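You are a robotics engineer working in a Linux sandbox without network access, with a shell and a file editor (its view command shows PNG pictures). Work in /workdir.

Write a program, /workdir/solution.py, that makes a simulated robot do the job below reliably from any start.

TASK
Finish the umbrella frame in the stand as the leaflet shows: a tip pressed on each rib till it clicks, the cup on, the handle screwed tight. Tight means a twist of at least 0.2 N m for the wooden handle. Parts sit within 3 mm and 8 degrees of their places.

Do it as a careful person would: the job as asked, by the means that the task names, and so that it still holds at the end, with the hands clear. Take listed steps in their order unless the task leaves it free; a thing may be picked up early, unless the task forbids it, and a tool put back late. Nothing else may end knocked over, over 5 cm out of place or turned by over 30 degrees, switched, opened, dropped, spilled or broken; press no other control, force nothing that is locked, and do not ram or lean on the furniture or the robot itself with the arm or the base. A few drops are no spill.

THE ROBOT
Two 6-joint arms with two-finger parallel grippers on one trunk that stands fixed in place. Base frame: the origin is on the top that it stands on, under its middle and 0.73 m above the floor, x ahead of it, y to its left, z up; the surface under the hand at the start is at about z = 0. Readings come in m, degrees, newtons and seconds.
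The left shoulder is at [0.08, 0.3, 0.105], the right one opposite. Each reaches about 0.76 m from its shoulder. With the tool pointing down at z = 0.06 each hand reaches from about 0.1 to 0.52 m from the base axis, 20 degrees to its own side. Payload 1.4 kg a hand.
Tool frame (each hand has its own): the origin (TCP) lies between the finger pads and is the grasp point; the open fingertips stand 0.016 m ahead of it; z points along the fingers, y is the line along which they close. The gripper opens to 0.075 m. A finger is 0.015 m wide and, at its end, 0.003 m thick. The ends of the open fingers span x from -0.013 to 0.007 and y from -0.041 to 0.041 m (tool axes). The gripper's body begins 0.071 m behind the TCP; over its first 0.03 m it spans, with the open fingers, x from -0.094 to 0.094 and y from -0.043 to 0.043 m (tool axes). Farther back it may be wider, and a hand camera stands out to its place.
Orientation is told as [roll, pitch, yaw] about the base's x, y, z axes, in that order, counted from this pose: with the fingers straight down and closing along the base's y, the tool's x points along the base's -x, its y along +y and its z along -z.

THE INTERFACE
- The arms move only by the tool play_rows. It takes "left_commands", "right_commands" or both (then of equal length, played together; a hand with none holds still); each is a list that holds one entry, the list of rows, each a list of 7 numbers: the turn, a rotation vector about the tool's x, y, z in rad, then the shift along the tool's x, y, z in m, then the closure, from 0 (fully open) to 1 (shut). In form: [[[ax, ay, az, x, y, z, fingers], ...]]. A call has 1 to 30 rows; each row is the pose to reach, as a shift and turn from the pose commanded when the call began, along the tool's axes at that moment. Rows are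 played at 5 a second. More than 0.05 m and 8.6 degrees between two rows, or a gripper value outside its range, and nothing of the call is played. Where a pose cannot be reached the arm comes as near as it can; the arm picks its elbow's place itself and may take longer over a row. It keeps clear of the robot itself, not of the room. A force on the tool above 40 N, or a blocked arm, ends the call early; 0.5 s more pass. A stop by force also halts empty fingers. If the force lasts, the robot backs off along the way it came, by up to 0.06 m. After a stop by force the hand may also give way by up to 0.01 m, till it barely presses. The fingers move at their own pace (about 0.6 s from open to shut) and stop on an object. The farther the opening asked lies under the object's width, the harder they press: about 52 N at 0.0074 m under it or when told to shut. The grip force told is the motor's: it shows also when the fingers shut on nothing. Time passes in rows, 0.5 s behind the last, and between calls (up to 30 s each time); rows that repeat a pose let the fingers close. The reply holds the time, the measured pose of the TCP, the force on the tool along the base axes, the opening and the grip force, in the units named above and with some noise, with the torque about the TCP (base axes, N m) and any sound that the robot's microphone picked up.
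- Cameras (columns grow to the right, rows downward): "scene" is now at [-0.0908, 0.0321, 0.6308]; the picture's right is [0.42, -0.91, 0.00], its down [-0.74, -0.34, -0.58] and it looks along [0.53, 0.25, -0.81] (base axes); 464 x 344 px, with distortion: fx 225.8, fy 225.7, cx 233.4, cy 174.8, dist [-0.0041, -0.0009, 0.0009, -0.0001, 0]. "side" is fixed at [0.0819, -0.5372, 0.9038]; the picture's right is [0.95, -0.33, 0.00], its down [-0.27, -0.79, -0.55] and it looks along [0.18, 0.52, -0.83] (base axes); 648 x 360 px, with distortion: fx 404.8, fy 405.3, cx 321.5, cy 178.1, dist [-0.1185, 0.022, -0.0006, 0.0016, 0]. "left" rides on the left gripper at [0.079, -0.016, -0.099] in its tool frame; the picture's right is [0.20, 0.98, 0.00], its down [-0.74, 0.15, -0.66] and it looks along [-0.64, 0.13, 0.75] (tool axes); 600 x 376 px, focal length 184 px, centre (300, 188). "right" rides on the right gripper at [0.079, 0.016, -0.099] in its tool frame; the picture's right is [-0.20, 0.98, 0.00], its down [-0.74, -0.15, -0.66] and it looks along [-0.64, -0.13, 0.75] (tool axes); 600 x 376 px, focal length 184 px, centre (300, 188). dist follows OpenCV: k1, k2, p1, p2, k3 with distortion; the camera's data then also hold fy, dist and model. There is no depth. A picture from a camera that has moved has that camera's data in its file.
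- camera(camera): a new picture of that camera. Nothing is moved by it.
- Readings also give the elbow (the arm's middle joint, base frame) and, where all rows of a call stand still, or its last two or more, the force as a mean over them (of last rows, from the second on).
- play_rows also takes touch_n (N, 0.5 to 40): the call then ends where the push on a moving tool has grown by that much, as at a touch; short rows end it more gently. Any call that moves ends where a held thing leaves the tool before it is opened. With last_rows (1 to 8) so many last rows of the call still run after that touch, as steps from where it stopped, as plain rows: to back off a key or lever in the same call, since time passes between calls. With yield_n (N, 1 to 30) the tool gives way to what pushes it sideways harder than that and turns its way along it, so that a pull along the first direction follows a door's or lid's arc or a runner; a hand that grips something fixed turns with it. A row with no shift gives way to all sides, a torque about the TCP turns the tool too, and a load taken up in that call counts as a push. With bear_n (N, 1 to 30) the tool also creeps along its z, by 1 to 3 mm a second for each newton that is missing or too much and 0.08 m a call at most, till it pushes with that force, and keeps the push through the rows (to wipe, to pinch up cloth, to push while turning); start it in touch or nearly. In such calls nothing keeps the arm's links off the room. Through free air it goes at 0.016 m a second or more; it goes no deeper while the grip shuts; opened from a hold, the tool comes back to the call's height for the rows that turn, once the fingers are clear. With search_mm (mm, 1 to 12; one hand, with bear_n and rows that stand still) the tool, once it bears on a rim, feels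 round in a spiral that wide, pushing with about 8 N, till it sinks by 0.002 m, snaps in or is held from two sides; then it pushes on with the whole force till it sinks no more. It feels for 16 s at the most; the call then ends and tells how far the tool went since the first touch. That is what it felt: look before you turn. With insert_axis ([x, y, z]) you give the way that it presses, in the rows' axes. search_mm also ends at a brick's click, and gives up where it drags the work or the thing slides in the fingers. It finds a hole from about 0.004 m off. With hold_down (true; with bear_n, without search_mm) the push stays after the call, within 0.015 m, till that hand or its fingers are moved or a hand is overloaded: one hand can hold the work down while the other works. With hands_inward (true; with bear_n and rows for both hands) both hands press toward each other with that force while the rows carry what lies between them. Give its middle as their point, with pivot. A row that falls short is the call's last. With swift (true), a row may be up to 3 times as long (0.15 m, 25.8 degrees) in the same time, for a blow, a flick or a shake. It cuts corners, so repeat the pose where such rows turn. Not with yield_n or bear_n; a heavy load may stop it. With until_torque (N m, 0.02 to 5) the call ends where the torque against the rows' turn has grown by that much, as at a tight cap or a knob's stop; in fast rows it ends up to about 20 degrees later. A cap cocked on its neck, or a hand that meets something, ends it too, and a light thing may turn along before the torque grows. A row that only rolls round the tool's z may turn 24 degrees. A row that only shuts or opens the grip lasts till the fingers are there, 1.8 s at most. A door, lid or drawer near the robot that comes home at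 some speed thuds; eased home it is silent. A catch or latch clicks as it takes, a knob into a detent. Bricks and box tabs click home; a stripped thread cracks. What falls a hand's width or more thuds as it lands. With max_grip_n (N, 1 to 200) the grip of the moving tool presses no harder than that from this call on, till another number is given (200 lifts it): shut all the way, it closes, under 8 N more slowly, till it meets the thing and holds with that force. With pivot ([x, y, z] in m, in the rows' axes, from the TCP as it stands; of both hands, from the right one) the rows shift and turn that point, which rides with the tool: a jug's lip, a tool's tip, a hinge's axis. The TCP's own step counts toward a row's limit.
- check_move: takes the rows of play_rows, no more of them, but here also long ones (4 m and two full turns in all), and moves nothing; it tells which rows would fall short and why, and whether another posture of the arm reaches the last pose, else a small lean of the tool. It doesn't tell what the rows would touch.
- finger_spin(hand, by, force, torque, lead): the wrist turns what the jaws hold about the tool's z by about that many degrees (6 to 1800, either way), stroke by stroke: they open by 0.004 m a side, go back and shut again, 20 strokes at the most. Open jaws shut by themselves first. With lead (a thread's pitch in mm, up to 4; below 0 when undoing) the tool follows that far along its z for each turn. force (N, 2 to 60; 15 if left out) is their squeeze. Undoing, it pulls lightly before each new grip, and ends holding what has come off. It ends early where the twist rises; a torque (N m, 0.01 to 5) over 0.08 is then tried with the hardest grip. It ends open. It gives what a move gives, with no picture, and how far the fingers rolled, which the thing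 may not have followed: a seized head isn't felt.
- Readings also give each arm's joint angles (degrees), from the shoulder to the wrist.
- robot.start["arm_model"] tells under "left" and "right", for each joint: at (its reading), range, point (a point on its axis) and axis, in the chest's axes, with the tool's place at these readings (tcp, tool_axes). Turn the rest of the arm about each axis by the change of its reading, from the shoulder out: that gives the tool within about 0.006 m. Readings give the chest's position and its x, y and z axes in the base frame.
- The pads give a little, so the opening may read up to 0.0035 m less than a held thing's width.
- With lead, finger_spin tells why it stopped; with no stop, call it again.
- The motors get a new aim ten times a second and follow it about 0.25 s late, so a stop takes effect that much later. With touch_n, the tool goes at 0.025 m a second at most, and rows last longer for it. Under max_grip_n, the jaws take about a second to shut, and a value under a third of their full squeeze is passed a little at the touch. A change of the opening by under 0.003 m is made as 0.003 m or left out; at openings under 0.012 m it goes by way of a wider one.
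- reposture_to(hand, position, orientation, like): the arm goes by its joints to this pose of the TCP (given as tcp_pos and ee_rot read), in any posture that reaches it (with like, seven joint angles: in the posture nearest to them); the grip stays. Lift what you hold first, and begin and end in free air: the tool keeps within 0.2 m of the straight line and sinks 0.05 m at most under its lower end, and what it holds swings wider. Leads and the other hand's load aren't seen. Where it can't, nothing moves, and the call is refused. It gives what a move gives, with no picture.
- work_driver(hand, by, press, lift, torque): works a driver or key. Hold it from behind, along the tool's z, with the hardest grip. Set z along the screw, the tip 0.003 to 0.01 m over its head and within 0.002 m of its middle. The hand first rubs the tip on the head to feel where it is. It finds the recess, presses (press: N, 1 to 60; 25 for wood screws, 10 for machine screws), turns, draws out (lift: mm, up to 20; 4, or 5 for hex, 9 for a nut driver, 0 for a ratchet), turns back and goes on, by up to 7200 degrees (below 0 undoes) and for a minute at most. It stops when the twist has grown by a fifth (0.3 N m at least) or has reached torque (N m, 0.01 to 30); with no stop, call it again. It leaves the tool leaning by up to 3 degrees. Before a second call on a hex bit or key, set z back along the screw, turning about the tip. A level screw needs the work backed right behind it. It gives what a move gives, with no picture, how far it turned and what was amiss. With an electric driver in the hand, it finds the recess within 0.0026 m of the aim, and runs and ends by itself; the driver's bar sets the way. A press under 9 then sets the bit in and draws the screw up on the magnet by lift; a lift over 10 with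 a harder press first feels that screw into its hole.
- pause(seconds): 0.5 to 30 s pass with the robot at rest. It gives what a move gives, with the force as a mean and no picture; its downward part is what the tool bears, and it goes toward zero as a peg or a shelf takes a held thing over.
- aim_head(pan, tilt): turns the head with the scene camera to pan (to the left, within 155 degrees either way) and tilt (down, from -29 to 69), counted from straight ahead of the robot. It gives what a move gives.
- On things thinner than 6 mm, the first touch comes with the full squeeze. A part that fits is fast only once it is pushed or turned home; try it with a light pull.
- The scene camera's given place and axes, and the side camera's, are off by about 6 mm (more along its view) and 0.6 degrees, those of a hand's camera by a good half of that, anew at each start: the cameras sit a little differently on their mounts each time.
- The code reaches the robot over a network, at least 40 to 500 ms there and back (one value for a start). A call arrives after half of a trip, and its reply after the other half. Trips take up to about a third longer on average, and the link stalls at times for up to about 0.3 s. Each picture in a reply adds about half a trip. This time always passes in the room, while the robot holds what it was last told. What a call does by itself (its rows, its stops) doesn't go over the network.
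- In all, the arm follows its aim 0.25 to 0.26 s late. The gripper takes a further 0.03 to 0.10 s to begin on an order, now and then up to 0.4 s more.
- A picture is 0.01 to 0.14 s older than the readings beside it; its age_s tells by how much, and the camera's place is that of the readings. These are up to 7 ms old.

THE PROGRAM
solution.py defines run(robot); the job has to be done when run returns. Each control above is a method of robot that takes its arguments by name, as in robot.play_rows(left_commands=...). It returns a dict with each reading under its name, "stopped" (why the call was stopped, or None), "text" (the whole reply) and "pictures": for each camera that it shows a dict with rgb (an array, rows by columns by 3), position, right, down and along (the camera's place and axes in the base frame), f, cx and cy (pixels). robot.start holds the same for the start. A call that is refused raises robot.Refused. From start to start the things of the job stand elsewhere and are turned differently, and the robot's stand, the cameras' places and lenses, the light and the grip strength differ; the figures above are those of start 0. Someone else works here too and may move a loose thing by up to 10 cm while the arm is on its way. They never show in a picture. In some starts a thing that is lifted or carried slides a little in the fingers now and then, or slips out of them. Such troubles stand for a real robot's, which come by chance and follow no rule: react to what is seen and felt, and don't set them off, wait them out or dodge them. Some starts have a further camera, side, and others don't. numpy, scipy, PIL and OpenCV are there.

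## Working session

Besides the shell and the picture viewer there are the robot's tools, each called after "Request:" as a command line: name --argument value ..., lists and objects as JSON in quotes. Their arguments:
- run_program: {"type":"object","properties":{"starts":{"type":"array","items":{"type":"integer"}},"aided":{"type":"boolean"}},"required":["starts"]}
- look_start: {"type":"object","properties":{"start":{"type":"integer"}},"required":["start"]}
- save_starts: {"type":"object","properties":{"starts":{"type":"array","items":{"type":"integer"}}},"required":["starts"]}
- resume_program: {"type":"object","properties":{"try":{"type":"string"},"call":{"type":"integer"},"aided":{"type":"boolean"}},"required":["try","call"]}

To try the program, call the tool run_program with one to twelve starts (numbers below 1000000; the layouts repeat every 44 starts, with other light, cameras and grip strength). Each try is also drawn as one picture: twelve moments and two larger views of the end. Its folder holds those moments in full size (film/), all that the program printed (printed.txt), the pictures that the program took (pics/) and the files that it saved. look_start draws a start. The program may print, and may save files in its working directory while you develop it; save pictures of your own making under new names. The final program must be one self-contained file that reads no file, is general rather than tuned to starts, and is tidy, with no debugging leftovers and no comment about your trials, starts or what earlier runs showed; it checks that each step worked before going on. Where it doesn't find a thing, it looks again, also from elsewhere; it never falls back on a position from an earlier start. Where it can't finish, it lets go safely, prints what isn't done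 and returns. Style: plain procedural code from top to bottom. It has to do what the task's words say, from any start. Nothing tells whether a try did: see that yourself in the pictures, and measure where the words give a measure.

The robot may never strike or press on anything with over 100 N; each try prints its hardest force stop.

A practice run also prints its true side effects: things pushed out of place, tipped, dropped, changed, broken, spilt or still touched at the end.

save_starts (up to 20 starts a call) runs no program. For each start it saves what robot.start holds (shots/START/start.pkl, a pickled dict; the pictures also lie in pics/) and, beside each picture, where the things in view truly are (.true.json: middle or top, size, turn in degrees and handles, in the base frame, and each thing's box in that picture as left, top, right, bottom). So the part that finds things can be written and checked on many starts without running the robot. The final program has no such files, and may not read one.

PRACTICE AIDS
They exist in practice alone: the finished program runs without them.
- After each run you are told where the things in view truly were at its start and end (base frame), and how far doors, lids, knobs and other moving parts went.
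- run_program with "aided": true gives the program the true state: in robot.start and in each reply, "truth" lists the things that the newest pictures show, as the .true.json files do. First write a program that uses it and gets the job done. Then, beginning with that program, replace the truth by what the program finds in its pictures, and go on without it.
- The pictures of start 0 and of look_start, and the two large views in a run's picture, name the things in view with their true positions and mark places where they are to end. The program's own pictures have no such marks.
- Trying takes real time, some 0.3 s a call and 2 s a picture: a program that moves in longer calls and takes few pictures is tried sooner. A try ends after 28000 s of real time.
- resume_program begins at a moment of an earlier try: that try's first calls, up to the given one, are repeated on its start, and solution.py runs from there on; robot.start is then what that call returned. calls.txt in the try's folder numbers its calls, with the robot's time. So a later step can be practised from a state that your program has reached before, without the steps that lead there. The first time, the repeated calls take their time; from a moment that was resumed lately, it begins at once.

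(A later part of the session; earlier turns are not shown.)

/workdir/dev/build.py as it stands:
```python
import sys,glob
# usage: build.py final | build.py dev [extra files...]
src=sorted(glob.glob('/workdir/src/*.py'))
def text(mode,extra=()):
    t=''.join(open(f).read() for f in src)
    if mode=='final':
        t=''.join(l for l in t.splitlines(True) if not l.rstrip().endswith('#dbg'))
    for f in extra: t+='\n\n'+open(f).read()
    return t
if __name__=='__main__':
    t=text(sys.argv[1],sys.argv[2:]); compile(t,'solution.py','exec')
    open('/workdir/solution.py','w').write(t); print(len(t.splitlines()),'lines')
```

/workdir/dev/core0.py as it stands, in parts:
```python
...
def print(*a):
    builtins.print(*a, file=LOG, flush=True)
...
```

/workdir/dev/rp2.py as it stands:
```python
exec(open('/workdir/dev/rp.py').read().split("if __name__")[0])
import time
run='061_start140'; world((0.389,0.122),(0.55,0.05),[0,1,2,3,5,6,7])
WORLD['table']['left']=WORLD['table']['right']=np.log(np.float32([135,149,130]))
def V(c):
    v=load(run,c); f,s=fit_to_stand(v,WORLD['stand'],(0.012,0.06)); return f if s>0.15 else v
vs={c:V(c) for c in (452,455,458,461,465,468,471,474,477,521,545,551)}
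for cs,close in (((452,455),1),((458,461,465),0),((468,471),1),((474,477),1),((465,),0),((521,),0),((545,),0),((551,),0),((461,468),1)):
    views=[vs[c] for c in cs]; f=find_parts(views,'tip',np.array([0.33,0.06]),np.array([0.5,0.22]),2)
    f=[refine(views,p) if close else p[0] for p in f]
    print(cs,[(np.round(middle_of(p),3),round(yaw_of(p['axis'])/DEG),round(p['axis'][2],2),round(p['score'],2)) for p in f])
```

View /workdir/dev/a.png

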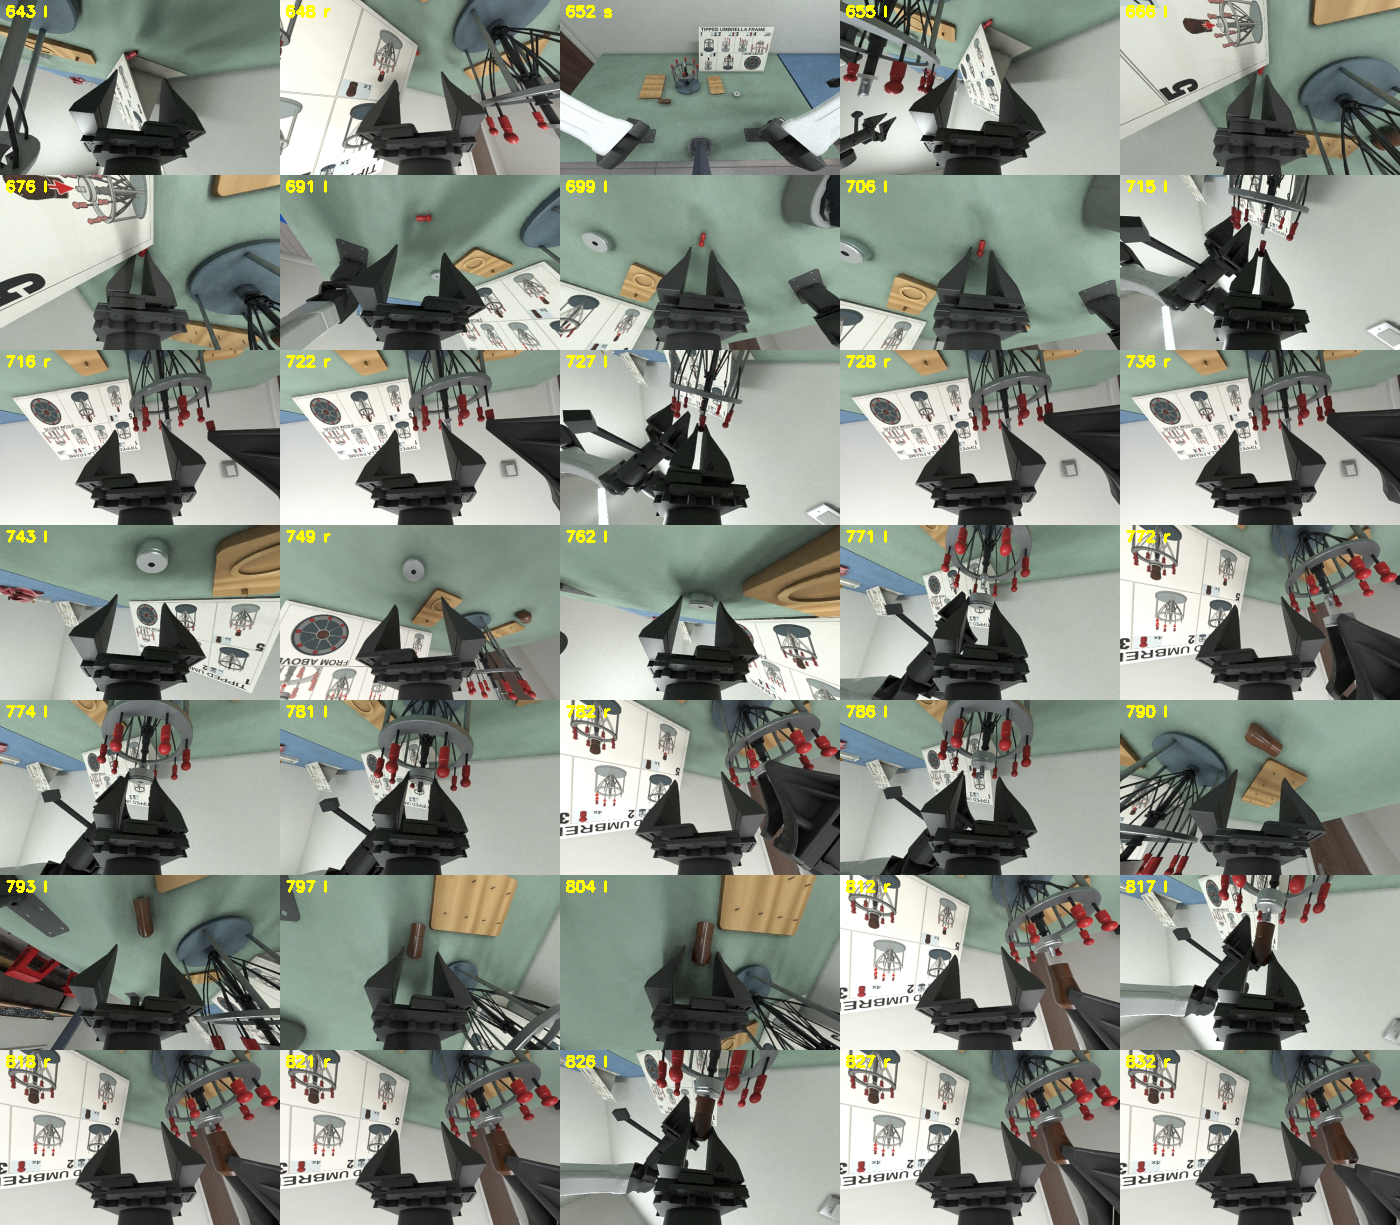

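View /workdir/dev/b.png

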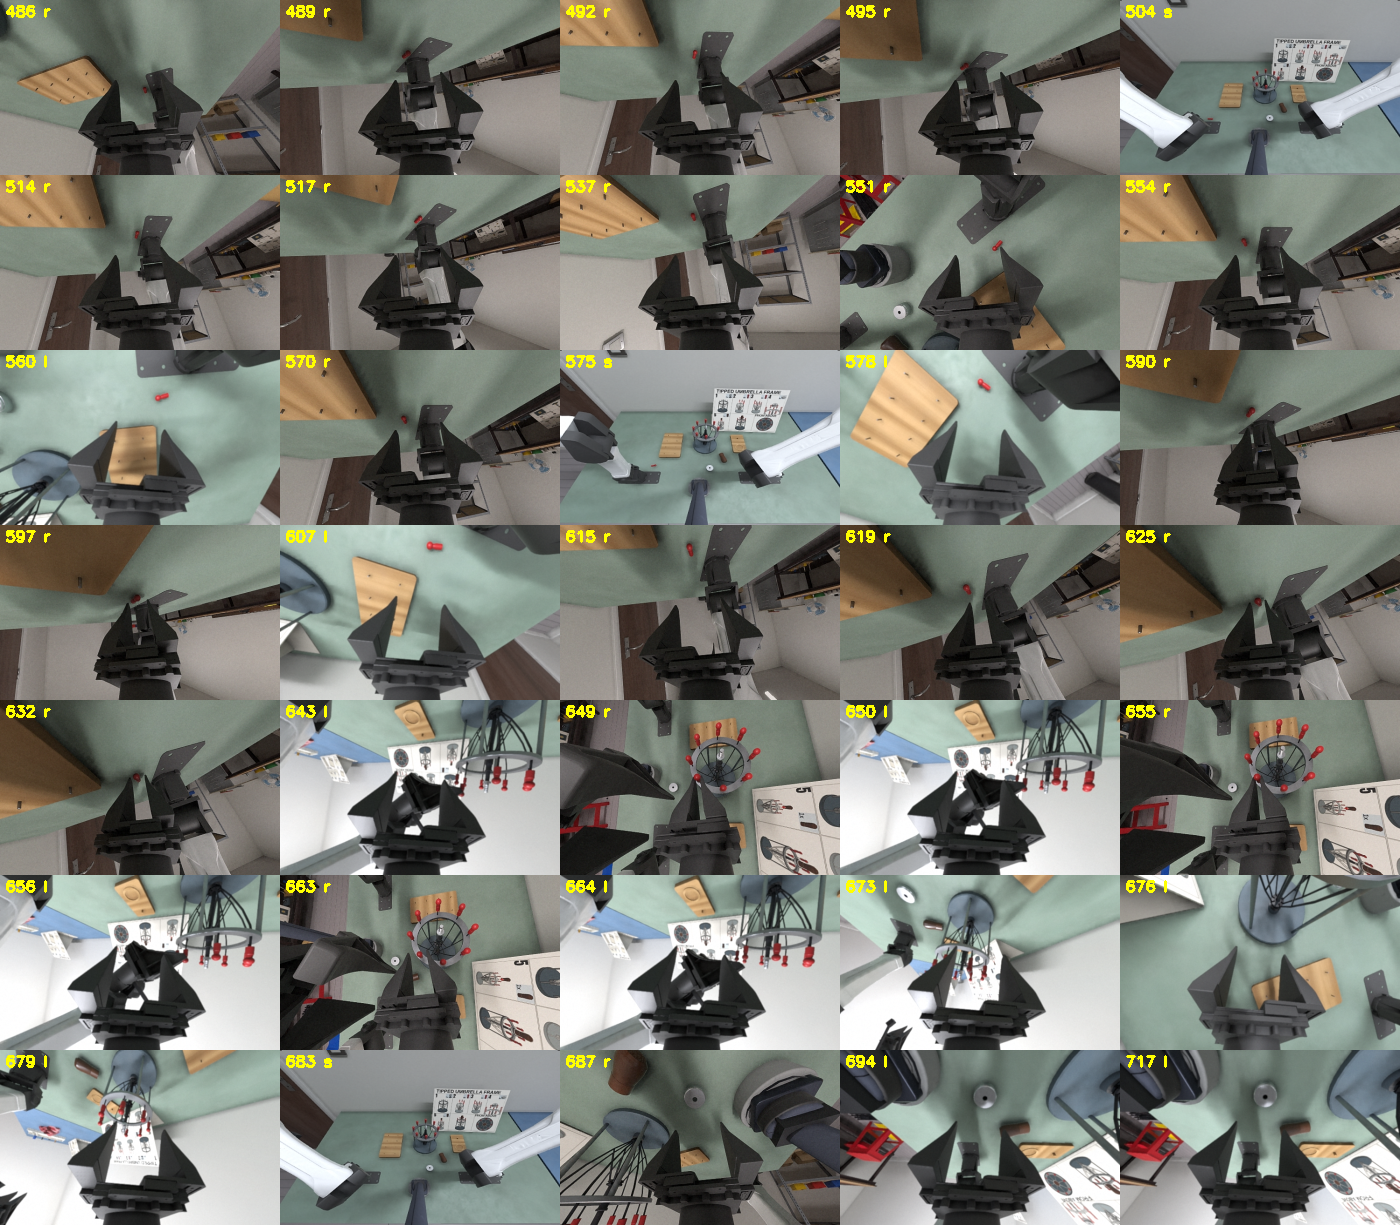

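```bash
cd /workdir; cat src/80_screw.py | cut -c1-175; python3 - <<'P'
import glob
for d in sorted(glob.glob('/workdir/runs/06[01]_start*')):
    calls=[l.split() for l in open(d+'/calls.txt')]
    cams=[int(c[0]) for c in calls if c[3]=='camera']
    print(d[-3:],len(calls)-cams[-2],end='; ')
calls=[l.split() for l in open('/workdir/runs/061_start142/calls.txt')]
print(' '.join({'camera':'C','check_move':'k'}.get(c[3],c[3][0]) for c in calls[830:930]), calls[830][1], calls[930][1])
P
```

```text
# ---------------------------------------------------------------- screwing the handle tight

# The torque readings include up to 0.15 N m of the joints' friction, so they have to show well over the 0.2 N m asked for.
TIGHT, TIGHT_ENOUGH = 0.46, 0.36


def round_handle(side, lean, yaws):
    """Joint values that keep the pads on either side of the handle under these headings of the hand."""
    axis = tool_axes(0, lean)[2]
    held = dict(kind="handle", axis=axis, base=PAD_POINT / 2 - axis * SHAPES["handle"]["grip"][0])
    return [joints_for(side, *over(held, "stud", yaw, SHAPES["handle"]["seat"] + 0.004)) for yaw in yaws]


def stroke_plans():
    """Arm, lean and first and last heading for turning the handle, the best first: a long stroke with a steep hand."""
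    room, plans = obstacles("stud"), []
    for side, lean in itertools.product(SIGN, np.radians([30, 35, 40, 45, 55, 65, 75])):
        yaws = yaw_of(WORLD["stand"] - arm_base(side)) + np.radians(np.arange(50, -51, -5))
        free = [comfort(side, q, WIDEST, room) > 0.2 for q in round_handle(side, lean, yaws)]
        arcs = [[yaw for yaw, _ in arc] for is_free, arc in itertools.groupby(zip(yaws, free), lambda pair: pair[1]) if is_free]
        plans += [(arc[0] - arc[-1] - 1.5 * lean, side, lean, arc[0], arc[-1]) for arc in arcs if len(arc) > 6]
    return [plan[1:] for plan in sorted(plans, reverse=True)]


def swing(side, lean, start, end, **options):
    """Swings the hand round the handle from one heading to another; tells whether it got there."""
    points = led(side, round_handle(side, lean, np.linspace(start, end, 2 + int(abs(end - start) / (7 * DEG)))))[1::2]
    return play(side, through(side, points + points[-1:]), **options)


def stroke(side, lean, start, end):
    """Turns the handle clockwise, in small steps once it resists; tells the greatest twist that was felt, or None for empty fingers."""
    if grip(side, 0.0, max_grip_n=30) < 0.02:
        return None
    yaw = end if swing(side, lean, start, end, until_torque=0.15) else end + angle_between(tool(side)[1][:, 1], heading(end + math.pi / 2))
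    twist = LINK["reply"][side + "_moment"][2]
    log("   stroke", round((start - yaw) / DEG), twist, LINK["reply"][side + "_grip_width"], truth("handle", UP))  #dbg
    while yaw > end + 3 * DEG and twist < TIGHT and swing(side, lean, yaw, yaw - 3 * DEG, max_grip_n=200):
        yaw, twist = yaw - 3 * DEG, max(twist, LINK["reply"][side + "_moment"][2])
        log("      step", LINK["reply"][side + "_moment"], truth("handle", UP))  #dbg
    ease_off(side)
    grip(side, 0.056)
    anchor(side)
    swing(side, lean, yaw, start)
    return twist


def screw_tight():
    """Screws the handle down stroke by stroke; tells whether it is tight."""
    for side, lean, start, end in stroke_plans()[:6]:
        log("SCREW", side, round(lean / DEG), round(start / DEG), round(end / DEG))  #dbg
        middle = (start + end) / 2
        sweep = round_handle(side, lean, (middle, start, middle, end))
        p, R = true_pose(side, sweep[0])
        away = p - 0.04 * heading(middle) - UP * 0.005
        if not (park(OTHER[side]) and slack(joints_for(side, away, R)) > 0 and travel(side, joints_for(side, away, R), WIDEST, sweep)):
            continue
        twists = []
        if slide(side, p, R) and swing(side, lean, middle, start):
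            while len(twists) * (start - end) < 7 * 2 * math.pi and not is_tight(twists):
                twist = stroke(side, lean, start, end)
                if twist is None:
                    break
                twists.append(twist)
        grip(side, WIDEST)
        swing(side, lean, start, middle)
        slide(side, away, R)
        view = look_at_stand(side)
        if is_tight(twists) and (not view or sits(view, "handle", "stud")[0] < 0.0025):
            print("Handle tightened; the twist read %.2f N m." % max(twists))
            return True
    return False


def is_tight(twists):
    """Whether the last stroke reached the full twist, or the last two enough of it before the pads slipped."""
    return bool(twists) and twists[-1] >= TIGHT or len(twists) > 1 and min(twists[-2:]) >= TIGHT_ENOUGH
109 93; 110 98; 111 93; 112 290; 113 93; 114 93; 115 93; 116 95; 117 94; 118 95; 119 101; 304 93; 132 94; 133 94; 134 94; 135 7; 136 125; 137 92; 138 94; 139 94; 140 7; 141 331; 142 478; 143 93; C C k p k p p p p p p p p p p p p p p p p p p p p p p p p p p p p p p p p p p p r p p p p p p p p p p p p p p p p p p p p p p p p p p p p p p p p p p p p p p r p p p p p p p p p p p p p p p p p p p p 1587.3 1742.0
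```

```bash
cd /workdir; mkdir -p dev/bak/063 && cp src/*.py dev/bak/063/ && python3 dev/build.py final && cp solution.py dev/bak/solution_063.py; grep -n -i -E "dbg|[^.]log\(|truth|pickle|open\(|traceback" solution.py; awk 'length>150{print FNR": "length}' solution.py; diff dev/bak/solution_060.py solution.py; python3 dev/rp2.py | head -4
```

```text
2295 lines
569c569
<         grip(side, opening)
---
>         grip(side, opening, max_grip_n=200)
1144a1145
>             ground=ramp(np.hypot(red + blue, 0.4 * (red - blue)), 0.14, 0.07),  # the table in warmer or cooler light, too
1263c1264
<     shown = np.max([visible(view, ring) * np.maximum(seen_as(view, "table", ring), seen_as(view, "board", ring)) for view in views], 0)
---
>     shown = np.max([visible(view, ring) * np.maximum(seen_as(view, "ground", ring), seen_as(view, "board", ring)) for view in views], 0)
1296c1297
<         if not on_table(views, seed):
---
>         if not (on_table(views, seed) or (kind == "tip" and support_under(seed) == FOOT_H)):
1445c1446
<     spots = [WORLD["stand"] + (x, y, 0) for x, y in ((0, 0.09), (0, -0.09), (0.17, 0.12), (0.1, -0.2))]
---
>     spots = [WORLD["stand"] + (x, y, 0) for x, y in ((0.02, 0.04), (0.02, -0.04), (0, 0.09), (0, -0.09), (0.17, 0.12), (0.1, -0.2))]
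1551c1552,1553
<                     found.append(dict(grasp, part=part, side=side, back=back, skew=skew, rough=share < 1 or abs(skew) > 45, merit=merit))
---
>                     hold = dict(skew=skew, rough=share < 1 or abs(skew) > 45, shaky=abs(skew) > 20 or grasp["merit"] < 0.3)
>                     found.append(dict(grasp, **hold, part=part, side=side, back=back, merit=merit))
1750a1753,1756
> # The grip force for fitting a part, and for only laying it elsewhere.
> SQUEEZE = {"tip": (200, 10), "cup": (20, 20), "handle": (200, 200)}
> 
> 
1802c1808
<     A hold that is well off the planned one serves only to lay the part elsewhere."""
---
>     A shaky hold, or one well off the planned one, serves only to lay the part elsewhere; it is kept light lest a tip spring out."""
1817c1823
<             pick["rough"] |= off > 0.0045
---
>             pick["rough"] |= off > 0.0045 or (pick["shaky"] and part["kind"] == "tip" and not is_standing(part))
1819c1825
<             return held if grip(side, 0.0, max_grip_n=20 if part["kind"] == "cup" else 200) > 0.004 else None
---
>             return held if grip(side, 0.0, max_grip_n=SQUEEZE[part["kind"]][bool(pick["rough"])]) > 0.004 else None
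(452, 455) [(array([0.407, 0.134, 0.019]), -11, np.float64(0.05), 0.45)]
(458, 461, 465) [(array([0.404, 0.133, 0.019]), 162, np.float64(0.05), 0.5)]
(468, 471) [(array([0.407, 0.132, 0.019]), -11, np.float64(0.05), 0.76)]
(474, 477) [(array([0.408, 0.137, 0.019]), -10, np.float64(0.05), 0.72)]
```

Request:
run_program --starts '[179,184,144,145,146,147,148,149,150,151,152,153]'

```text
start 179: the program ran to its end; ended at 2113 s after 1095 calls; force stops 0; side effects: none; picture: runs/063_start179/film.png
truly, at the start (base frame, m): silver tip cup middle [0.272, -0.12, 0.008], turned -99.0 degrees; red rib tip middle [0.433, 0.142, 0.005], turned -36.0 degrees; red rib tip middle [0.233, 0.08, 0.005], turned -54.0 degrees; red rib tip middle [0.362, 0.1, 0.026], turned -90.0 degrees; red rib tip middle [0.362, 0.04, 0.026], turned -90.0 degrees; red rib tip middle [0.412, 0.1, 0.026], turned -90.0 degrees; red rib tip middle [0.412, 0.04, 0.026], turned -90.0 degrees; red rib tip middle [0.376, -0.211, 0.005], turned 130.0 degrees; red rib tip middle [0.556, -0.096, 0.005], turned 157.0 degrees; wooden handle middle [0.456, -0.288, 0.015], turned -50.0 degrees; handle board middle [0.372, -0.333, 0.012], turned -100.0 degrees; frame stand middle [0.387, -0.13, 0.105], turned -90.0 degrees; tipping leaflet middle [0.616, -0.39, 0.133], turned -86.0 degrees; tip board middle [0.387, 0.07, 0.01], turned -90.0 degrees
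truly, at the end (base frame, m): silver tip cup middle [0.387, -0.13, 0.186], turned -65.0 degrees; red rib tip middle [0.386, -0.19, 0.186], turned -93.0 degrees; red rib tip middle [0.429, -0.173, 0.186], turned -146.0 degrees; red rib tip middle [0.344, -0.088, 0.186], turned -153.0 degrees; red rib tip middle [0.447, -0.131, 0.186], turned -82.0 degrees; red rib tip middle [0.387, -0.07, 0.186], turned -54.0 degrees; red rib tip middle [0.429, -0.088, 0.186], turned -54.0 degrees; red rib tip middle [0.344, -0.173, 0.186], turned 87.0 degrees; red rib tip middle [0.327, -0.13, 0.186], turned 150.0 degrees; wooden handle middle [0.387, -0.13, 0.225], turned -152.0 degrees
Handle tightened; the twist read 0.48 N m.
The frame is finished.

start 184: the program ran to its end; ended at 1300 s after 763 calls; force stops 0; side effects: none; picture: runs/063_start184/film.png
truly, at the start (base frame, m): silver tip cup middle [0.512, 0.139, 0.008], turned -177.0 degrees; red rib tip middle [0.231, 0.058, 0.005], turned -113.0 degrees; red rib tip middle [0.362, 0.35, 0.026], turned -90.0 degrees; red rib tip middle [0.362, 0.29, 0.026], turned -90.0 degrees; red rib tip middle [0.412, 0.35, 0.026], turned -90.0 degrees; red rib tip middle [0.412, 0.29, 0.026], turned -90.0 degrees; red rib tip middle [0.471, 0.171, 0.005], turned -149.0 degrees; red rib tip middle [0.544, 0.149, 0.005], turned -113.0 degrees; wooden handle middle [0.237, -0.088, 0.015], turned -123.0 degrees; tip board middle [0.387, 0.32, 0.01], turned -90.0 degrees; frame stand middle [0.387, 0.12, 0.105], turned -90.0 degrees; handle board middle [0.398, -0.076, 0.012], turned -88.0 degrees; tipping leaflet middle [0.616, -0.155, 0.133], turned -86.0 degrees
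truly, at the end (base frame, m): silver tip cup middle [0.387, 0.12, 0.186], turned -113.0 degrees; red rib tip middle [0.327, 0.121, 0.186], turned 122.0 degrees; red rib tip middle [0.344, 0.078, 0.186], turned -130.0 degrees; red rib tip middle [0.386, 0.06, 0.186], turned -67.0 degrees; red rib tip middle [0.429, 0.078, 0.186], turned -114.0 degrees; red rib tip middle [0.429, 0.162, 0.186], turned -114.0 degrees; red rib tip middle [0.447, 0.12, 0.186], turned -115.0 degrees; red rib tip middle [0.345, 0.163, 0.186], turned 4.0 degrees; red rib tip middle [0.387, 0.18, 0.186], turned 153.0 degrees; wooden handle middle [0.387, 0.12, 0.225], turned -144.0 degrees
Handle tightened; the twist read 0.48 N m.
The frame is finished.

start 144: the program ran to its end; ended at 1290 s after 703 calls; force stops 0; side effects: none; picture: runs/063_start144/film.png
truly, at the start (base frame, m): silver tip cup middle [0.189, 0.087, 0.008], turned 60.0 degrees; red rib tip middle [0.229, -0.024, 0.005], turned 103.0 degrees; red rib tip middle [0.326, -0.069, 0.005], turned 17.0 degrees; red rib tip middle [0.312, 0.25, 0.026], turned -90.0 degrees; red rib tip middle [0.312, 0.19, 0.026], turned -90.0 degrees; red rib tip middle [0.362, 0.25, 0.026], turned -90.0 degrees; red rib tip middle [0.362, 0.19, 0.026], turned -90.0 degrees; red rib tip middle [0.418, 0.112, 0.005], turned -26.0 degrees; red rib tip middle [0.434, 0.217, 0.017], turned 0.0 degrees; wooden handle middle [0.44, -0.059, 0.015], turned -99.0 degrees; tip board middle [0.337, 0.22, 0.01], turned -90.0 degrees; tipping leaflet middle [0.572, -0.24, 0.133], turned -90.0 degrees; handle board middle [0.308, -0.164, 0.012], turned -106.0 degrees; frame stand middle [0.337, 0.02, 0.105], turned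 -90.0 degrees
truly, at the end (base frame, m): silver tip cup middle [0.337, 0.02, 0.186], turned 4.0 degrees; red rib tip middle [0.397, 0.02, 0.186], turned -122.0 degrees; red rib tip middle [0.337, -0.04, 0.186], turned 146.0 degrees; red rib tip middle [0.379, 0.062, 0.186], turned -126.0 degrees; red rib tip middle [0.337, 0.08, 0.186], turned -126.0 degrees; red rib tip middle [0.295, 0.062, 0.186], turned -93.0 degrees; red rib tip middle [0.277, 0.02, 0.186], turned -138.0 degrees; red rib tip middle [0.379, -0.022, 0.186], turned -49.0 degrees; red rib tip middle [0.295, -0.022, 0.186], turned 165.0 degrees; wooden handle middle [0.337, 0.02, 0.225], turned 117.0 degrees
Handle tightened; the twist read 0.52 N m.
The frame is finished.

start 145: the program ran to its end; ended at 1149 s after 639 calls; force stops 0; side effects: none; picture: runs/063_start145/film.png
truly, at the start (base frame, m): silver tip cup middle [0.227, -0.035, 0.008], turned 73.0 degrees; red rib tip middle [0.26, -0.257, 0.005], turned -46.0 degrees; red rib tip middle [0.245, 0.05, 0.005], turned -80.0 degrees; red rib tip middle [0.362, 0.1, 0.026], turned -90.0 degrees; red rib tip middle [0.362, 0.04, 0.026], turned -90.0 degrees; red rib tip middle [0.412, 0.1, 0.026], turned -90.0 degrees; red rib tip middle [0.412, 0.04, 0.026], turned -90.0 degrees; red rib tip middle [0.515, -0.063, 0.005], turned -101.0 degrees; red rib tip middle [0.148, 0.105, 0.005], turned 164.0 degrees; wooden handle middle [0.278, -0.133, 0.015], turned 117.0 degrees; handle board middle [0.389, -0.321, 0.012], turned -73.0 degrees; frame stand middle [0.387, -0.13, 0.105], turned -90.0 degrees; tipping leaflet middle [0.614, -0.414, 0.133], turned -85.0 degrees; tip board middle [0.387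, 0.07, 0.01], turned -90.0 degrees
truly, at the end (base frame, m): silver tip cup middle [0.387, -0.13, 0.186], turned 66.0 degrees; red rib tip middle [0.429, -0.172, 0.186], turned -158.0 degrees; red rib tip middle [0.387, -0.19, 0.186], turned -57.0 degrees; red rib tip middle [0.387, -0.07, 0.186], turned -79.0 degrees; red rib tip middle [0.429, -0.088, 0.186], turned -66.0 degrees; red rib tip middle [0.345, -0.088, 0.186], turned -138.0 degrees; red rib tip middle [0.327, -0.13, 0.186], turned -53.0 degrees; red rib tip middle [0.447, -0.13, 0.186], turned 131.0 degrees; red rib tip middle [0.345, -0.172, 0.186], turned -179.0 degrees; wooden handle middle [0.387, -0.13, 0.225], turned 141.0 degrees
Handle tightened; the twist read 0.50 N m.
The frame is finished.

start 146: the program ran to its end; ended at 1295 s after 756 calls; force stops 0; side effects: none; picture: runs/063_start146/film.png
truly, at the start (base frame, m): silver tip cup middle [0.382, -0.175, 0.014], turned 129.0 degrees; red rib tip middle [0.504, 0.223, 0.005], turned 126.0 degrees; red rib tip middle [0.168, 0.031, 0.005], turned 138.0 degrees; red rib tip middle [0.362, 0.2, 0.026], turned -90.0 degrees; red rib tip middle [0.362, 0.14, 0.026], turned -90.0 degrees; red rib tip middle [0.412, 0.2, 0.026], turned -90.0 degrees; red rib tip middle [0.412, 0.14, 0.026], turned -90.0 degrees; red rib tip middle [0.308, 0.285, 0.005], turned 6.0 degrees; red rib tip middle [0.557, 0.164, 0.005], turned 27.0 degrees; wooden handle middle [0.514, 0.013, 0.015], turned -68.0 degrees; handle board middle [0.391, -0.233, 0.012], turned -85.0 degrees; tip board middle [0.387, 0.17, 0.01], turned -90.0 degrees; tipping leaflet middle [0.604, -0.288, 0.133], turned -96.0 degrees; frame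 stand middle [0.387, -0.03, 0.105], turned -90.0 degrees
truly, at the end (base frame, m): silver tip cup middle [0.388, -0.03, 0.186], turned 116.0 degrees; red rib tip middle [0.345, 0.012, 0.186], turned 120.0 degrees; red rib tip middle [0.447, -0.03, 0.186], turned -85.0 degrees; red rib tip middle [0.327, -0.03, 0.186], turned -78.0 degrees; red rib tip middle [0.43, -0.072, 0.186], turned -84.0 degrees; red rib tip middle [0.345, -0.072, 0.186], turned 177.0 degrees; red rib tip middle [0.387, -0.09, 0.186], turned -84.0 degrees; red rib tip middle [0.429, 0.012, 0.186], turned 61.0 degrees; red rib tip middle [0.387, 0.03, 0.186], turned 120.0 degrees; wooden handle middle [0.387, -0.03, 0.225], turned -162.0 degrees
Handle tightened; the twist read 0.54 N m.
The frame is finished.

start 147: the program ran to its end; ended at 1554 s after 928 calls; force stops 0; side effects: none; picture: runs/063_start147/film.png
truly, at the start (base frame, m): silver tip cup middle [0.237, -0.095, 0.008], turned 2.0 degrees; red rib tip middle [0.508, -0.028, 0.005], turned 136.0 degrees; red rib tip middle [0.236, 0.157, 0.005], turned 32.0 degrees; red rib tip middle [0.362, 0.15, 0.026], turned -90.0 degrees; red rib tip middle [0.362, 0.09, 0.026], turned -90.0 degrees; red rib tip middle [0.412, 0.15, 0.026], turned -90.0 degrees; red rib tip middle [0.412, 0.09, 0.026], turned -90.0 degrees; red rib tip middle [0.626, -0.001, 0.005], turned 59.0 degrees; red rib tip middle [0.279, -0.176, 0.005], turned -92.0 degrees; wooden handle middle [0.427, -0.35, 0.015], turned -67.0 degrees; handle board middle [0.376, -0.277, 0.012], turned -105.0 degrees; tip board middle [0.387, 0.12, 0.01], turned -90.0 degrees; tipping leaflet middle [0.618, -0.312, 0.133], turned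 -86.0 degrees; frame stand middle [0.387, -0.08, 0.105], turned -90.0 degrees
truly, at the end (base frame, m): silver tip cup middle [0.387, -0.08, 0.186], turned 39.0 degrees; red rib tip middle [0.447, -0.08, 0.186], turned -111.0 degrees; red rib tip middle [0.387, -0.14, 0.186], turned -80.0 degrees; red rib tip middle [0.345, -0.037, 0.186], turned -138.0 degrees; red rib tip middle [0.327, -0.08, 0.186], turned -138.0 degrees; red rib tip middle [0.429, -0.038, 0.186], turned -85.0 degrees; red rib tip middle [0.387, -0.02, 0.186], turned -138.0 degrees; red rib tip middle [0.429, -0.122, 0.186], turned 76.0 degrees; red rib tip middle [0.344, -0.122, 0.186], turned 153.0 degrees; wooden handle middle [0.387, -0.08, 0.225], turned 38.0 degrees
Handle tightened; the twist read 0.51 N m.
The frame is finished.

start 148: the program ran to its end; ended at 1386 s after 856 calls; force stops 0; side effects: none; picture: runs/063_start148/film.png
truly, at the start (base frame, m): silver tip cup middle [0.326, -0.286, 0.008], turned 76.0 degrees; red rib tip middle [0.1, 0.151, 0.005], turned -131.0 degrees; red rib tip middle [0.179, 0.094, 0.005], turned 23.0 degrees; red rib tip middle [0.262, 0.2, 0.026], turned -90.0 degrees; red rib tip middle [0.262, 0.14, 0.026], turned -90.0 degrees; red rib tip middle [0.312, 0.14, 0.026], turned -90.0 degrees; red rib tip middle [0.447, 0.017, 0.005], turned 70.0 degrees; red rib tip middle [0.144, -0.037, 0.005], turned -54.0 degrees; wooden handle middle [0.441, 0.055, 0.015], turned -26.0 degrees; tipping leaflet middle [0.521, -0.299, 0.133], turned -87.0 degrees; handle board middle [0.301, -0.207, 0.012], turned -96.0 degrees; tip board middle [0.287, 0.17, 0.01], turned -90.0 degrees; frame stand middle [0.287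, -0.03, 0.105], turned -90.0 degrees
truly, at the end (base frame, m): silver tip cup middle [0.285, -0.031, 0.186], turned 95.0 degrees; red rib tip middle [0.329, 0.01, 0.186], turned 145.0 degrees; red rib tip middle [0.225, -0.029, 0.186], turned 86.0 degrees; red rib tip middle [0.241, -0.072, 0.186], turned -152.0 degrees; red rib tip middle [0.326, -0.075, 0.186], turned -140.0 degrees; red rib tip middle [0.345, -0.033, 0.186], turned -147.0 degrees; red rib tip middle [0.283, -0.091, 0.186], turned -152.0 degrees; red rib tip middle [0.244, 0.013, 0.186], turned -149.0 degrees; red rib tip middle [0.287, 0.029, 0.186], turned -141.0 degrees; wooden handle middle [0.285, -0.031, 0.225], turned -144.0 degrees
Handle tightened; the twist read 0.48 N m.
The frame is finished.

start 149: the program ran to its end; ended at 1197 s after 668 calls; force stops 0; side effects: none; picture: runs/063_start149/film.png
truly, at the start (base frame, m): silver tip cup middle [0.131, 0.107, 0.008], turned 29.0 degrees; red rib tip middle [0.46, 0.467, 0.005], turned 119.0 degrees; red rib tip middle [0.473, 0.218, 0.005], turned 83.0 degrees; red rib tip middle [0.262, 0.35, 0.026], turned -90.0 degrees; red rib tip middle [0.262, 0.29, 0.026], turned -90.0 degrees; red rib tip middle [0.312, 0.35, 0.026], turned -90.0 degrees; red rib tip middle [0.312, 0.29, 0.026], turned -90.0 degrees; red rib tip middle [0.389, 0.214, 0.005], turned 125.0 degrees; red rib tip middle [0.519, 0.277, 0.005], turned 74.0 degrees; wooden handle middle [0.158, -0.042, 0.015], turned 111.0 degrees; tip board middle [0.287, 0.32, 0.01], turned -90.0 degrees; tipping leaflet middle [0.518, -0.168, 0.133], turned -92.0 degrees; frame stand middle [0.287, 0.12, 0.105], turned -90.0 degrees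; handle board middle [0.312, -0.04, 0.012], turned -89.0 degrees
truly, at the end (base frame, m): silver tip cup middle [0.286, 0.121, 0.186], turned 22.0 degrees; red rib tip middle [0.245, 0.164, 0.186], turned 72.0 degrees; red rib tip middle [0.285, 0.061, 0.186], turned 113.0 degrees; red rib tip middle [0.288, 0.181, 0.186], turned -160.0 degrees; red rib tip middle [0.328, 0.077, 0.186], turned -157.0 degrees; red rib tip middle [0.346, 0.119, 0.186], turned -156.0 degrees; red rib tip middle [0.33, 0.162, 0.186], turned -129.0 degrees; red rib tip middle [0.226, 0.122, 0.186], turned 163.0 degrees; red rib tip middle [0.243, 0.079, 0.186], turned 160.0 degrees; wooden handle middle [0.286, 0.121, 0.225], turned 131.0 degrees; tip board middle [0.286, 0.32, 0.01], turned -90.0 degrees
Handle tightened; the twist read 0.46 N m.
The frame is finished.

start 150: the program ran to its end; ended at 1744 s after 892 calls; force stops 1, the hardest at 40 N; side effects: none; picture: runs/063_start150/film.png
truly, at the start (base frame, m): silver tip cup middle [0.173, -0.096, 0.008], turned -23.0 degrees; red rib tip middle [0.331, 0.034, 0.005], turned 114.0 degrees; red rib tip middle [0.124, 0.163, 0.005], turned 0.0 degrees; red rib tip middle [0.212, 0.25, 0.026], turned -90.0 degrees; red rib tip middle [0.212, 0.19, 0.026], turned -90.0 degrees; red rib tip middle [0.262, 0.25, 0.026], turned -90.0 degrees; red rib tip middle [0.262, 0.19, 0.026], turned -90.0 degrees; red rib tip middle [0.375, 0.107, 0.005], turned -85.0 degrees; red rib tip middle [0.446, 0.052, 0.005], turned -45.0 degrees; wooden handle middle [0.12, -0.183, 0.015], turned -29.0 degrees; tipping leaflet middle [0.452, -0.263, 0.133], turned -88.0 degrees; handle board middle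 [0.241, -0.175, 0.012], turned -92.0 degrees; tip board middle [0.237, 0.22, 0.01], turned -90.0 degrees; frame stand middle [0.237, 0.02, 0.105], turned -90.0 degrees
truly, at the end (base frame, m): silver tip cup middle [0.237, 0.02, 0.186], turned 6.0 degrees; red rib tip middle [0.194, -0.022, 0.186], turned 165.0 degrees; red rib tip middle [0.177, 0.02, 0.186], turned 153.0 degrees; red rib tip middle [0.237, -0.04, 0.186], turned 179.0 degrees; red rib tip middle [0.279, -0.023, 0.186], turned -138.0 degrees; red rib tip middle [0.297, 0.02, 0.186], turned -132.0 degrees; red rib tip middle [0.279, 0.062, 0.186], turned -138.0 degrees; red rib tip middle [0.237, 0.08, 0.186], turned 121.0 degrees; red rib tip middle [0.195, 0.062, 0.186], turned 68.0 degrees; wooden handle middle [0.237, 0.02, 0.225], turned 72.0 degrees
Handle tightened; the twist read 0.47 N m.
The frame is finished.

start 151: the program ran to its end; ended at 1067 s after 704 calls; force stops 0; side effects: none; picture: runs/063_start151/film.png
truly, at the start (base frame, m): silver tip cup middle [0.478, 0.03, 0.008], turned -21.0 degrees; red rib tip middle [0.208, 0.274, 0.005], turned -161.0 degrees; red rib tip middle [0.525, 0.266, 0.005], turned 153.0 degrees; red rib tip middle [0.362, 0.2, 0.026], turned -90.0 degrees; red rib tip middle [0.362, 0.14, 0.026], turned -90.0 degrees; red rib tip middle [0.206, 0.162, 0.005], turned 62.0 degrees; red rib tip middle [0.169, 0.196, 0.005], turned 149.0 degrees; wooden handle middle [0.156, -0.02, 0.015], turned 154.0 degrees; tipping leaflet middle [0.557, -0.301, 0.133], turned -83.0 degrees; handle board middle [0.338, -0.191, 0.012], turned -101.0 degrees; tip board middle [0.337, 0.17, 0.01], turned -90.0 degrees; frame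 stand middle [0.337, -0.03, 0.105], turned -90.0 degrees
truly, at the end (base frame, m): silver tip cup middle [0.337, -0.031, 0.186], turned 33.0 degrees; red rib tip middle [0.294, -0.072, 0.186], turned -169.0 degrees; red rib tip middle [0.277, -0.03, 0.186], turned 118.0 degrees; red rib tip middle [0.336, -0.09, 0.186], turned -139.0 degrees; red rib tip middle [0.379, -0.073, 0.186], turned -70.0 degrees; red rib tip middle [0.379, 0.012, 0.186], turned -126.0 degrees; red rib tip middle [0.397, -0.031, 0.186], turned -138.0 degrees; red rib tip middle [0.295, 0.013, 0.186], turned 35.0 degrees; red rib tip middle [0.337, 0.03, 0.186], turned 105.0 degrees; wooden handle middle [0.337, -0.03, 0.225], turned -135.0 degrees
Handle tightened; the twist read 0.48 N m.
The frame is finished.

start 152: the program ran to its end; ended at 1262 s after 709 calls; force stops 1, the hardest at 40 N; side effects: none; picture: runs/063_start152/film.png
truly, at the start (base frame, m): silver tip cup middle [0.145, -0.101, 0.008], turned 9.0 degrees; red rib tip middle [0.125, 0.223, 0.005], turned 126.0 degrees; red rib tip middle [0.133, 0.056, 0.005], turned -128.0 degrees; red rib tip middle [0.262, 0.2, 0.026], turned -90.0 degrees; red rib tip middle [0.262, 0.14, 0.026], turned -90.0 degrees; red rib tip middle [0.312, 0.2, 0.026], turned -90.0 degrees; red rib tip middle [0.225, 0.188, 0.017], turned 110.0 degrees; red rib tip middle [0.184, 0.101, 0.005], turned -119.0 degrees; wooden handle middle [0.204, -0.153, 0.015], turned -78.0 degrees; tipping leaflet middle [0.518, -0.262, 0.133], turned -94.0 degrees; handle board middle [0.276, -0.231, 0.012], turned -97.0 degrees; tip board middle [0.287, 0.17, 0.01], turned -90.0 degrees; frame stand middle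 [0.287, -0.03, 0.105], turned -90.0 degrees
truly, at the end (base frame, m): silver tip cup middle [0.283, -0.032, 0.186], turned 21.0 degrees; red rib tip middle [0.237, -0.072, 0.186], turned -133.0 degrees; red rib tip middle [0.322, -0.078, 0.186], turned 75.0 degrees; red rib tip middle [0.244, 0.013, 0.186], turned -154.0 degrees; red rib tip middle [0.329, 0.006, 0.186], turned -61.0 degrees; red rib tip middle [0.343, -0.038, 0.186], turned -164.0 degrees; red rib tip middle [0.288, 0.027, 0.186], turned -142.0 degrees; red rib tip middle [0.223, -0.028, 0.186], turned 126.0 degrees; red rib tip middle [0.278, -0.093, 0.186], turned 156.0 degrees; wooden handle middle [0.283, -0.033, 0.225], turned -127.0 degrees
Handle tightened; the twist read 0.53 N m.
The frame is finished.

start 153: the program ran to its end; ended at 1094 s after 680 calls; force stops 0; side effects: none; picture: runs/063_start153/film.png
truly, at the start (base frame, m): silver tip cup middle [0.246, -0.154, 0.015], turned -28.0 degrees; red rib tip middle [0.389, 0.22, 0.017], turned -147.0 degrees; red rib tip middle [0.463, 0.051, 0.005], turned -129.0 degrees; red rib tip middle [0.312, 0.25, 0.026], turned -90.0 degrees; red rib tip middle [0.312, 0.19, 0.026], turned -90.0 degrees; red rib tip middle [0.362, 0.25, 0.026], turned -90.0 degrees; red rib tip middle [0.362, 0.19, 0.026], turned -90.0 degrees; red rib tip middle [0.134, 0.303, 0.005], turned 111.0 degrees; red rib tip middle [0.364, 0.107, 0.005], turned -137.0 degrees; wooden handle middle [0.359, -0.07, 0.015], turned 115.0 degrees; tip board middle [0.337, 0.22, 0.01], turned -90.0 degrees; tipping leaflet middle [0.555, -0.213, 0.133], turned -91.0 degrees; handle board middle [0.333, -0.169, 0.012], turned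 -86.0 degrees; frame stand middle [0.337, 0.02, 0.105], turned -90.0 degrees
truly, at the end (base frame, m): silver tip cup middle [0.337, 0.02, 0.186], turned -95.0 degrees; red rib tip middle [0.337, 0.08, 0.186], turned -169.0 degrees; red rib tip middle [0.277, 0.02, 0.186], turned 170.0 degrees; red rib tip middle [0.397, 0.02, 0.186], turned -126.0 degrees; red rib tip middle [0.38, -0.022, 0.186], turned -138.0 degrees; red rib tip middle [0.337, -0.04, 0.186], turned -48.0 degrees; red rib tip middle [0.379, 0.062, 0.186], turned -36.0 degrees; red rib tip middle [0.295, 0.062, 0.186], turned -164.0 degrees; red rib tip middle [0.295, -0.022, 0.186], turned -165.0 degrees; wooden handle middle [0.337, 0.02, 0.225], turned 37.0 degrees
Handle tightened; the twist read 0.46 N m.
The frame is finished.
```

```bash
cd /workdir && cmp solution.py dev/bak/solution_063.py && echo same; for d in runs/063_start*; do echo "== $d calls: $(wc -l < $d/calls.txt)"; grep -n aim_head $d/calls.txt | cut -c1-120; echo "-- printed:"; tail -n 8 $d/printed.txt | cut -c1-200; echo "-- events:"; grep -n -i -E "thud|left the|leaves|slip|drop|force" $d/calls.txt | cut -c1-200 | head -8; done
```

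```text
same
== runs/063_start144 calls: 703
9:9 14.3 s aim_head
47:47 60.7 s aim_head
507:507 865.8 s aim_head
-- printed:
Handle tightened; the twist read 0.52 N m.
The frame is finished.
-- events:
== runs/063_start145 calls: 639
9:9 13.9 s aim_head
41:41 53.6 s aim_head
-- printed:
Handle tightened; the twist read 0.50 N m.
The frame is finished.
-- events:
== runs/063_start146 calls: 756
9:9 12.4 s aim_head
47:47 53.8 s aim_head
398:398 614.1 s aim_head
-- printed:
Handle tightened; the twist read 0.54 N m.
The frame is finished.
-- events:
== runs/063_start147 calls: 928
9:9 12.7 s aim_head
47:47 52.1 s aim_head
453:453 727.0 s aim_head
786:786 1262.0 s aim_head
-- printed:
Handle tightened; the twist read 0.51 N m.
The frame is finished.
-- events:
== runs/063_start148 calls: 856
9:9 12.6 s aim_head
47:47 52.6 s aim_head
351:351 515.4 s aim_head
-- printed:
Handle tightened; the twist read 0.48 N m.
The frame is finished.
-- events:
== runs/063_start149 calls: 668
9:9 14.0 s aim_head
47:47 62.9 s aim_head
-- printed:
Handle tightened; the twist read 0.46 N m.
The frame is finished.
-- events:
== runs/063_start150 calls: 892
9:9 13.7 s aim_head
47:47 59.6 s aim_head
564:564 1055.3 s aim_head
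-- printed:
Handle tightened; the twist read 0.47 N m.
The frame is finished.
-- events:
== runs/063_start151 calls: 704
9:9 12.7 s aim_head
47:47 52.5 s aim_head
-- printed:
Handle tightened; the twist read 0.48 N m.
The frame is finished.
-- events:
== runs/063_start152 calls: 709
9:9 13.9 s aim_head
47:47 58.1 s aim_head
-- printed:
Handle tightened; the twist read 0.53 N m.
The frame is finished.
-- events:
== runs/063_start153 calls: 680
9:9 12.7 s aim_head
47:47 52.8 s aim_head
-- printed:
Handle tightened; the twist read 0.46 N m.
The frame is finished.
-- events:
== runs/063_start179 calls: 1095
9:9 15.8 s aim_head
41:41 63.2 s aim_head
422:422 829.7 s aim_head
582:582 1152.3 s aim_head
-- printed:
Handle tightened; the twist read 0.48 N m.
The frame is finished.
-- events:
== runs/063_start184 calls: 763
9:9 12.9 s aim_head
41:41 49.2 s aim_head
-- printed:
Handle tightened; the twist read 0.48 N m.
The frame is finished.
-- events:
```

```bash
cd /workdir && ls runs/063_start179 | head -20; head -n 12 runs/063_start179/calls.txt | cut -c1-220; cat dev/callpics.py
```

```text
calls.txt
film
film.png
pics
printed.txt
solution.py
1 1.7 s play_rows
2 3.6 s play_rows
3 4.0 s camera
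4 7.0 s play_rows
5 8.9 s play_rows
6 10.8 s play_rows
7 11.2 s camera
8 14.2 s play_rows
9 15.8 s aim_head
10 16.1 s camera
11 18.3 s reposture_to
12 18.8 s check_move
# usage: callpics.py RUN_start from to [max] : the pictures taken by these calls
import sys, glob, numpy as np, cv2
d='/workdir/runs/'+sys.argv[1]; a,b=int(sys.argv[2]),int(sys.argv[3]); most=int(sys.argv[4]) if len(sys.argv)>4 else 12
calls=[l.split() for l in open(d+'/calls.txt')]
cams=[c for c in calls if c[3]=='camera']
pics=sorted((f for f in glob.glob(d+'/pics/*.png') if not f.split('/')[-1].startswith('000_')),key=lambda f:int(f.split('/')[-1].split('_')[0]))
assert len(cams)==len(pics),(len(cams),len(pics))
sel=[(c,f) for c,f in zip(cams,pics) if a<=int(c[0])<=b][-most:]; ims=[]
for c,f in sel:
    im=cv2.resize(cv2.imread(f),(480,300),interpolation=cv2.INTER_AREA); cv2.putText(im,f'{c[0]} {c[1]}s {f.split("_")[-1][:-4]}',(5,18),0,0.55,(0,255,255),2); ims.append(im)
ims+=[ims[0]*0]*(-len(ims)%3)
cv2.imwrite('/workdir/dev/'+(sys.argv[5] if len(sys.argv)>5 else 'a')+'.png',np.vstack([np.hstack(ims[i:i+3]) for i in range(0,len(ims),3)]))
```

```bash
cd /workdir && python3 dev/callpics.py 063_start144 450 520 12 c144; python3 dev/callpics.py 063_start146 340 410 12 c146; python3 dev/callpics.py 063_start147 390 465 12 c147a; python3 dev/callpics.py 063_start147 730 798 12 c147b; python3 dev/callpics.py 063_start148 290 363 12 c148; python3 dev/callpics.py 063_start150 500 576 12 c150; python3 dev/callpics.py 063_start179 360 434 12 c179a; python3 dev/callpics.py 063_start179 520 594 12 c179b; ls dev/c1*.png; grep -n "aim_head" solution.py
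```

```text
dev/c144.png
dev/c146.png
dev/c147a.png
dev/c147b.png
dev/c148.png
dev/c150.png
dev/c179a.png
dev/c179b.png
1354:    take(LINK["robot"].aim_head(pan=pan, tilt=tilt))
1462:        take(LINK["robot"].aim_head(pan=pan, tilt=tilt))
```

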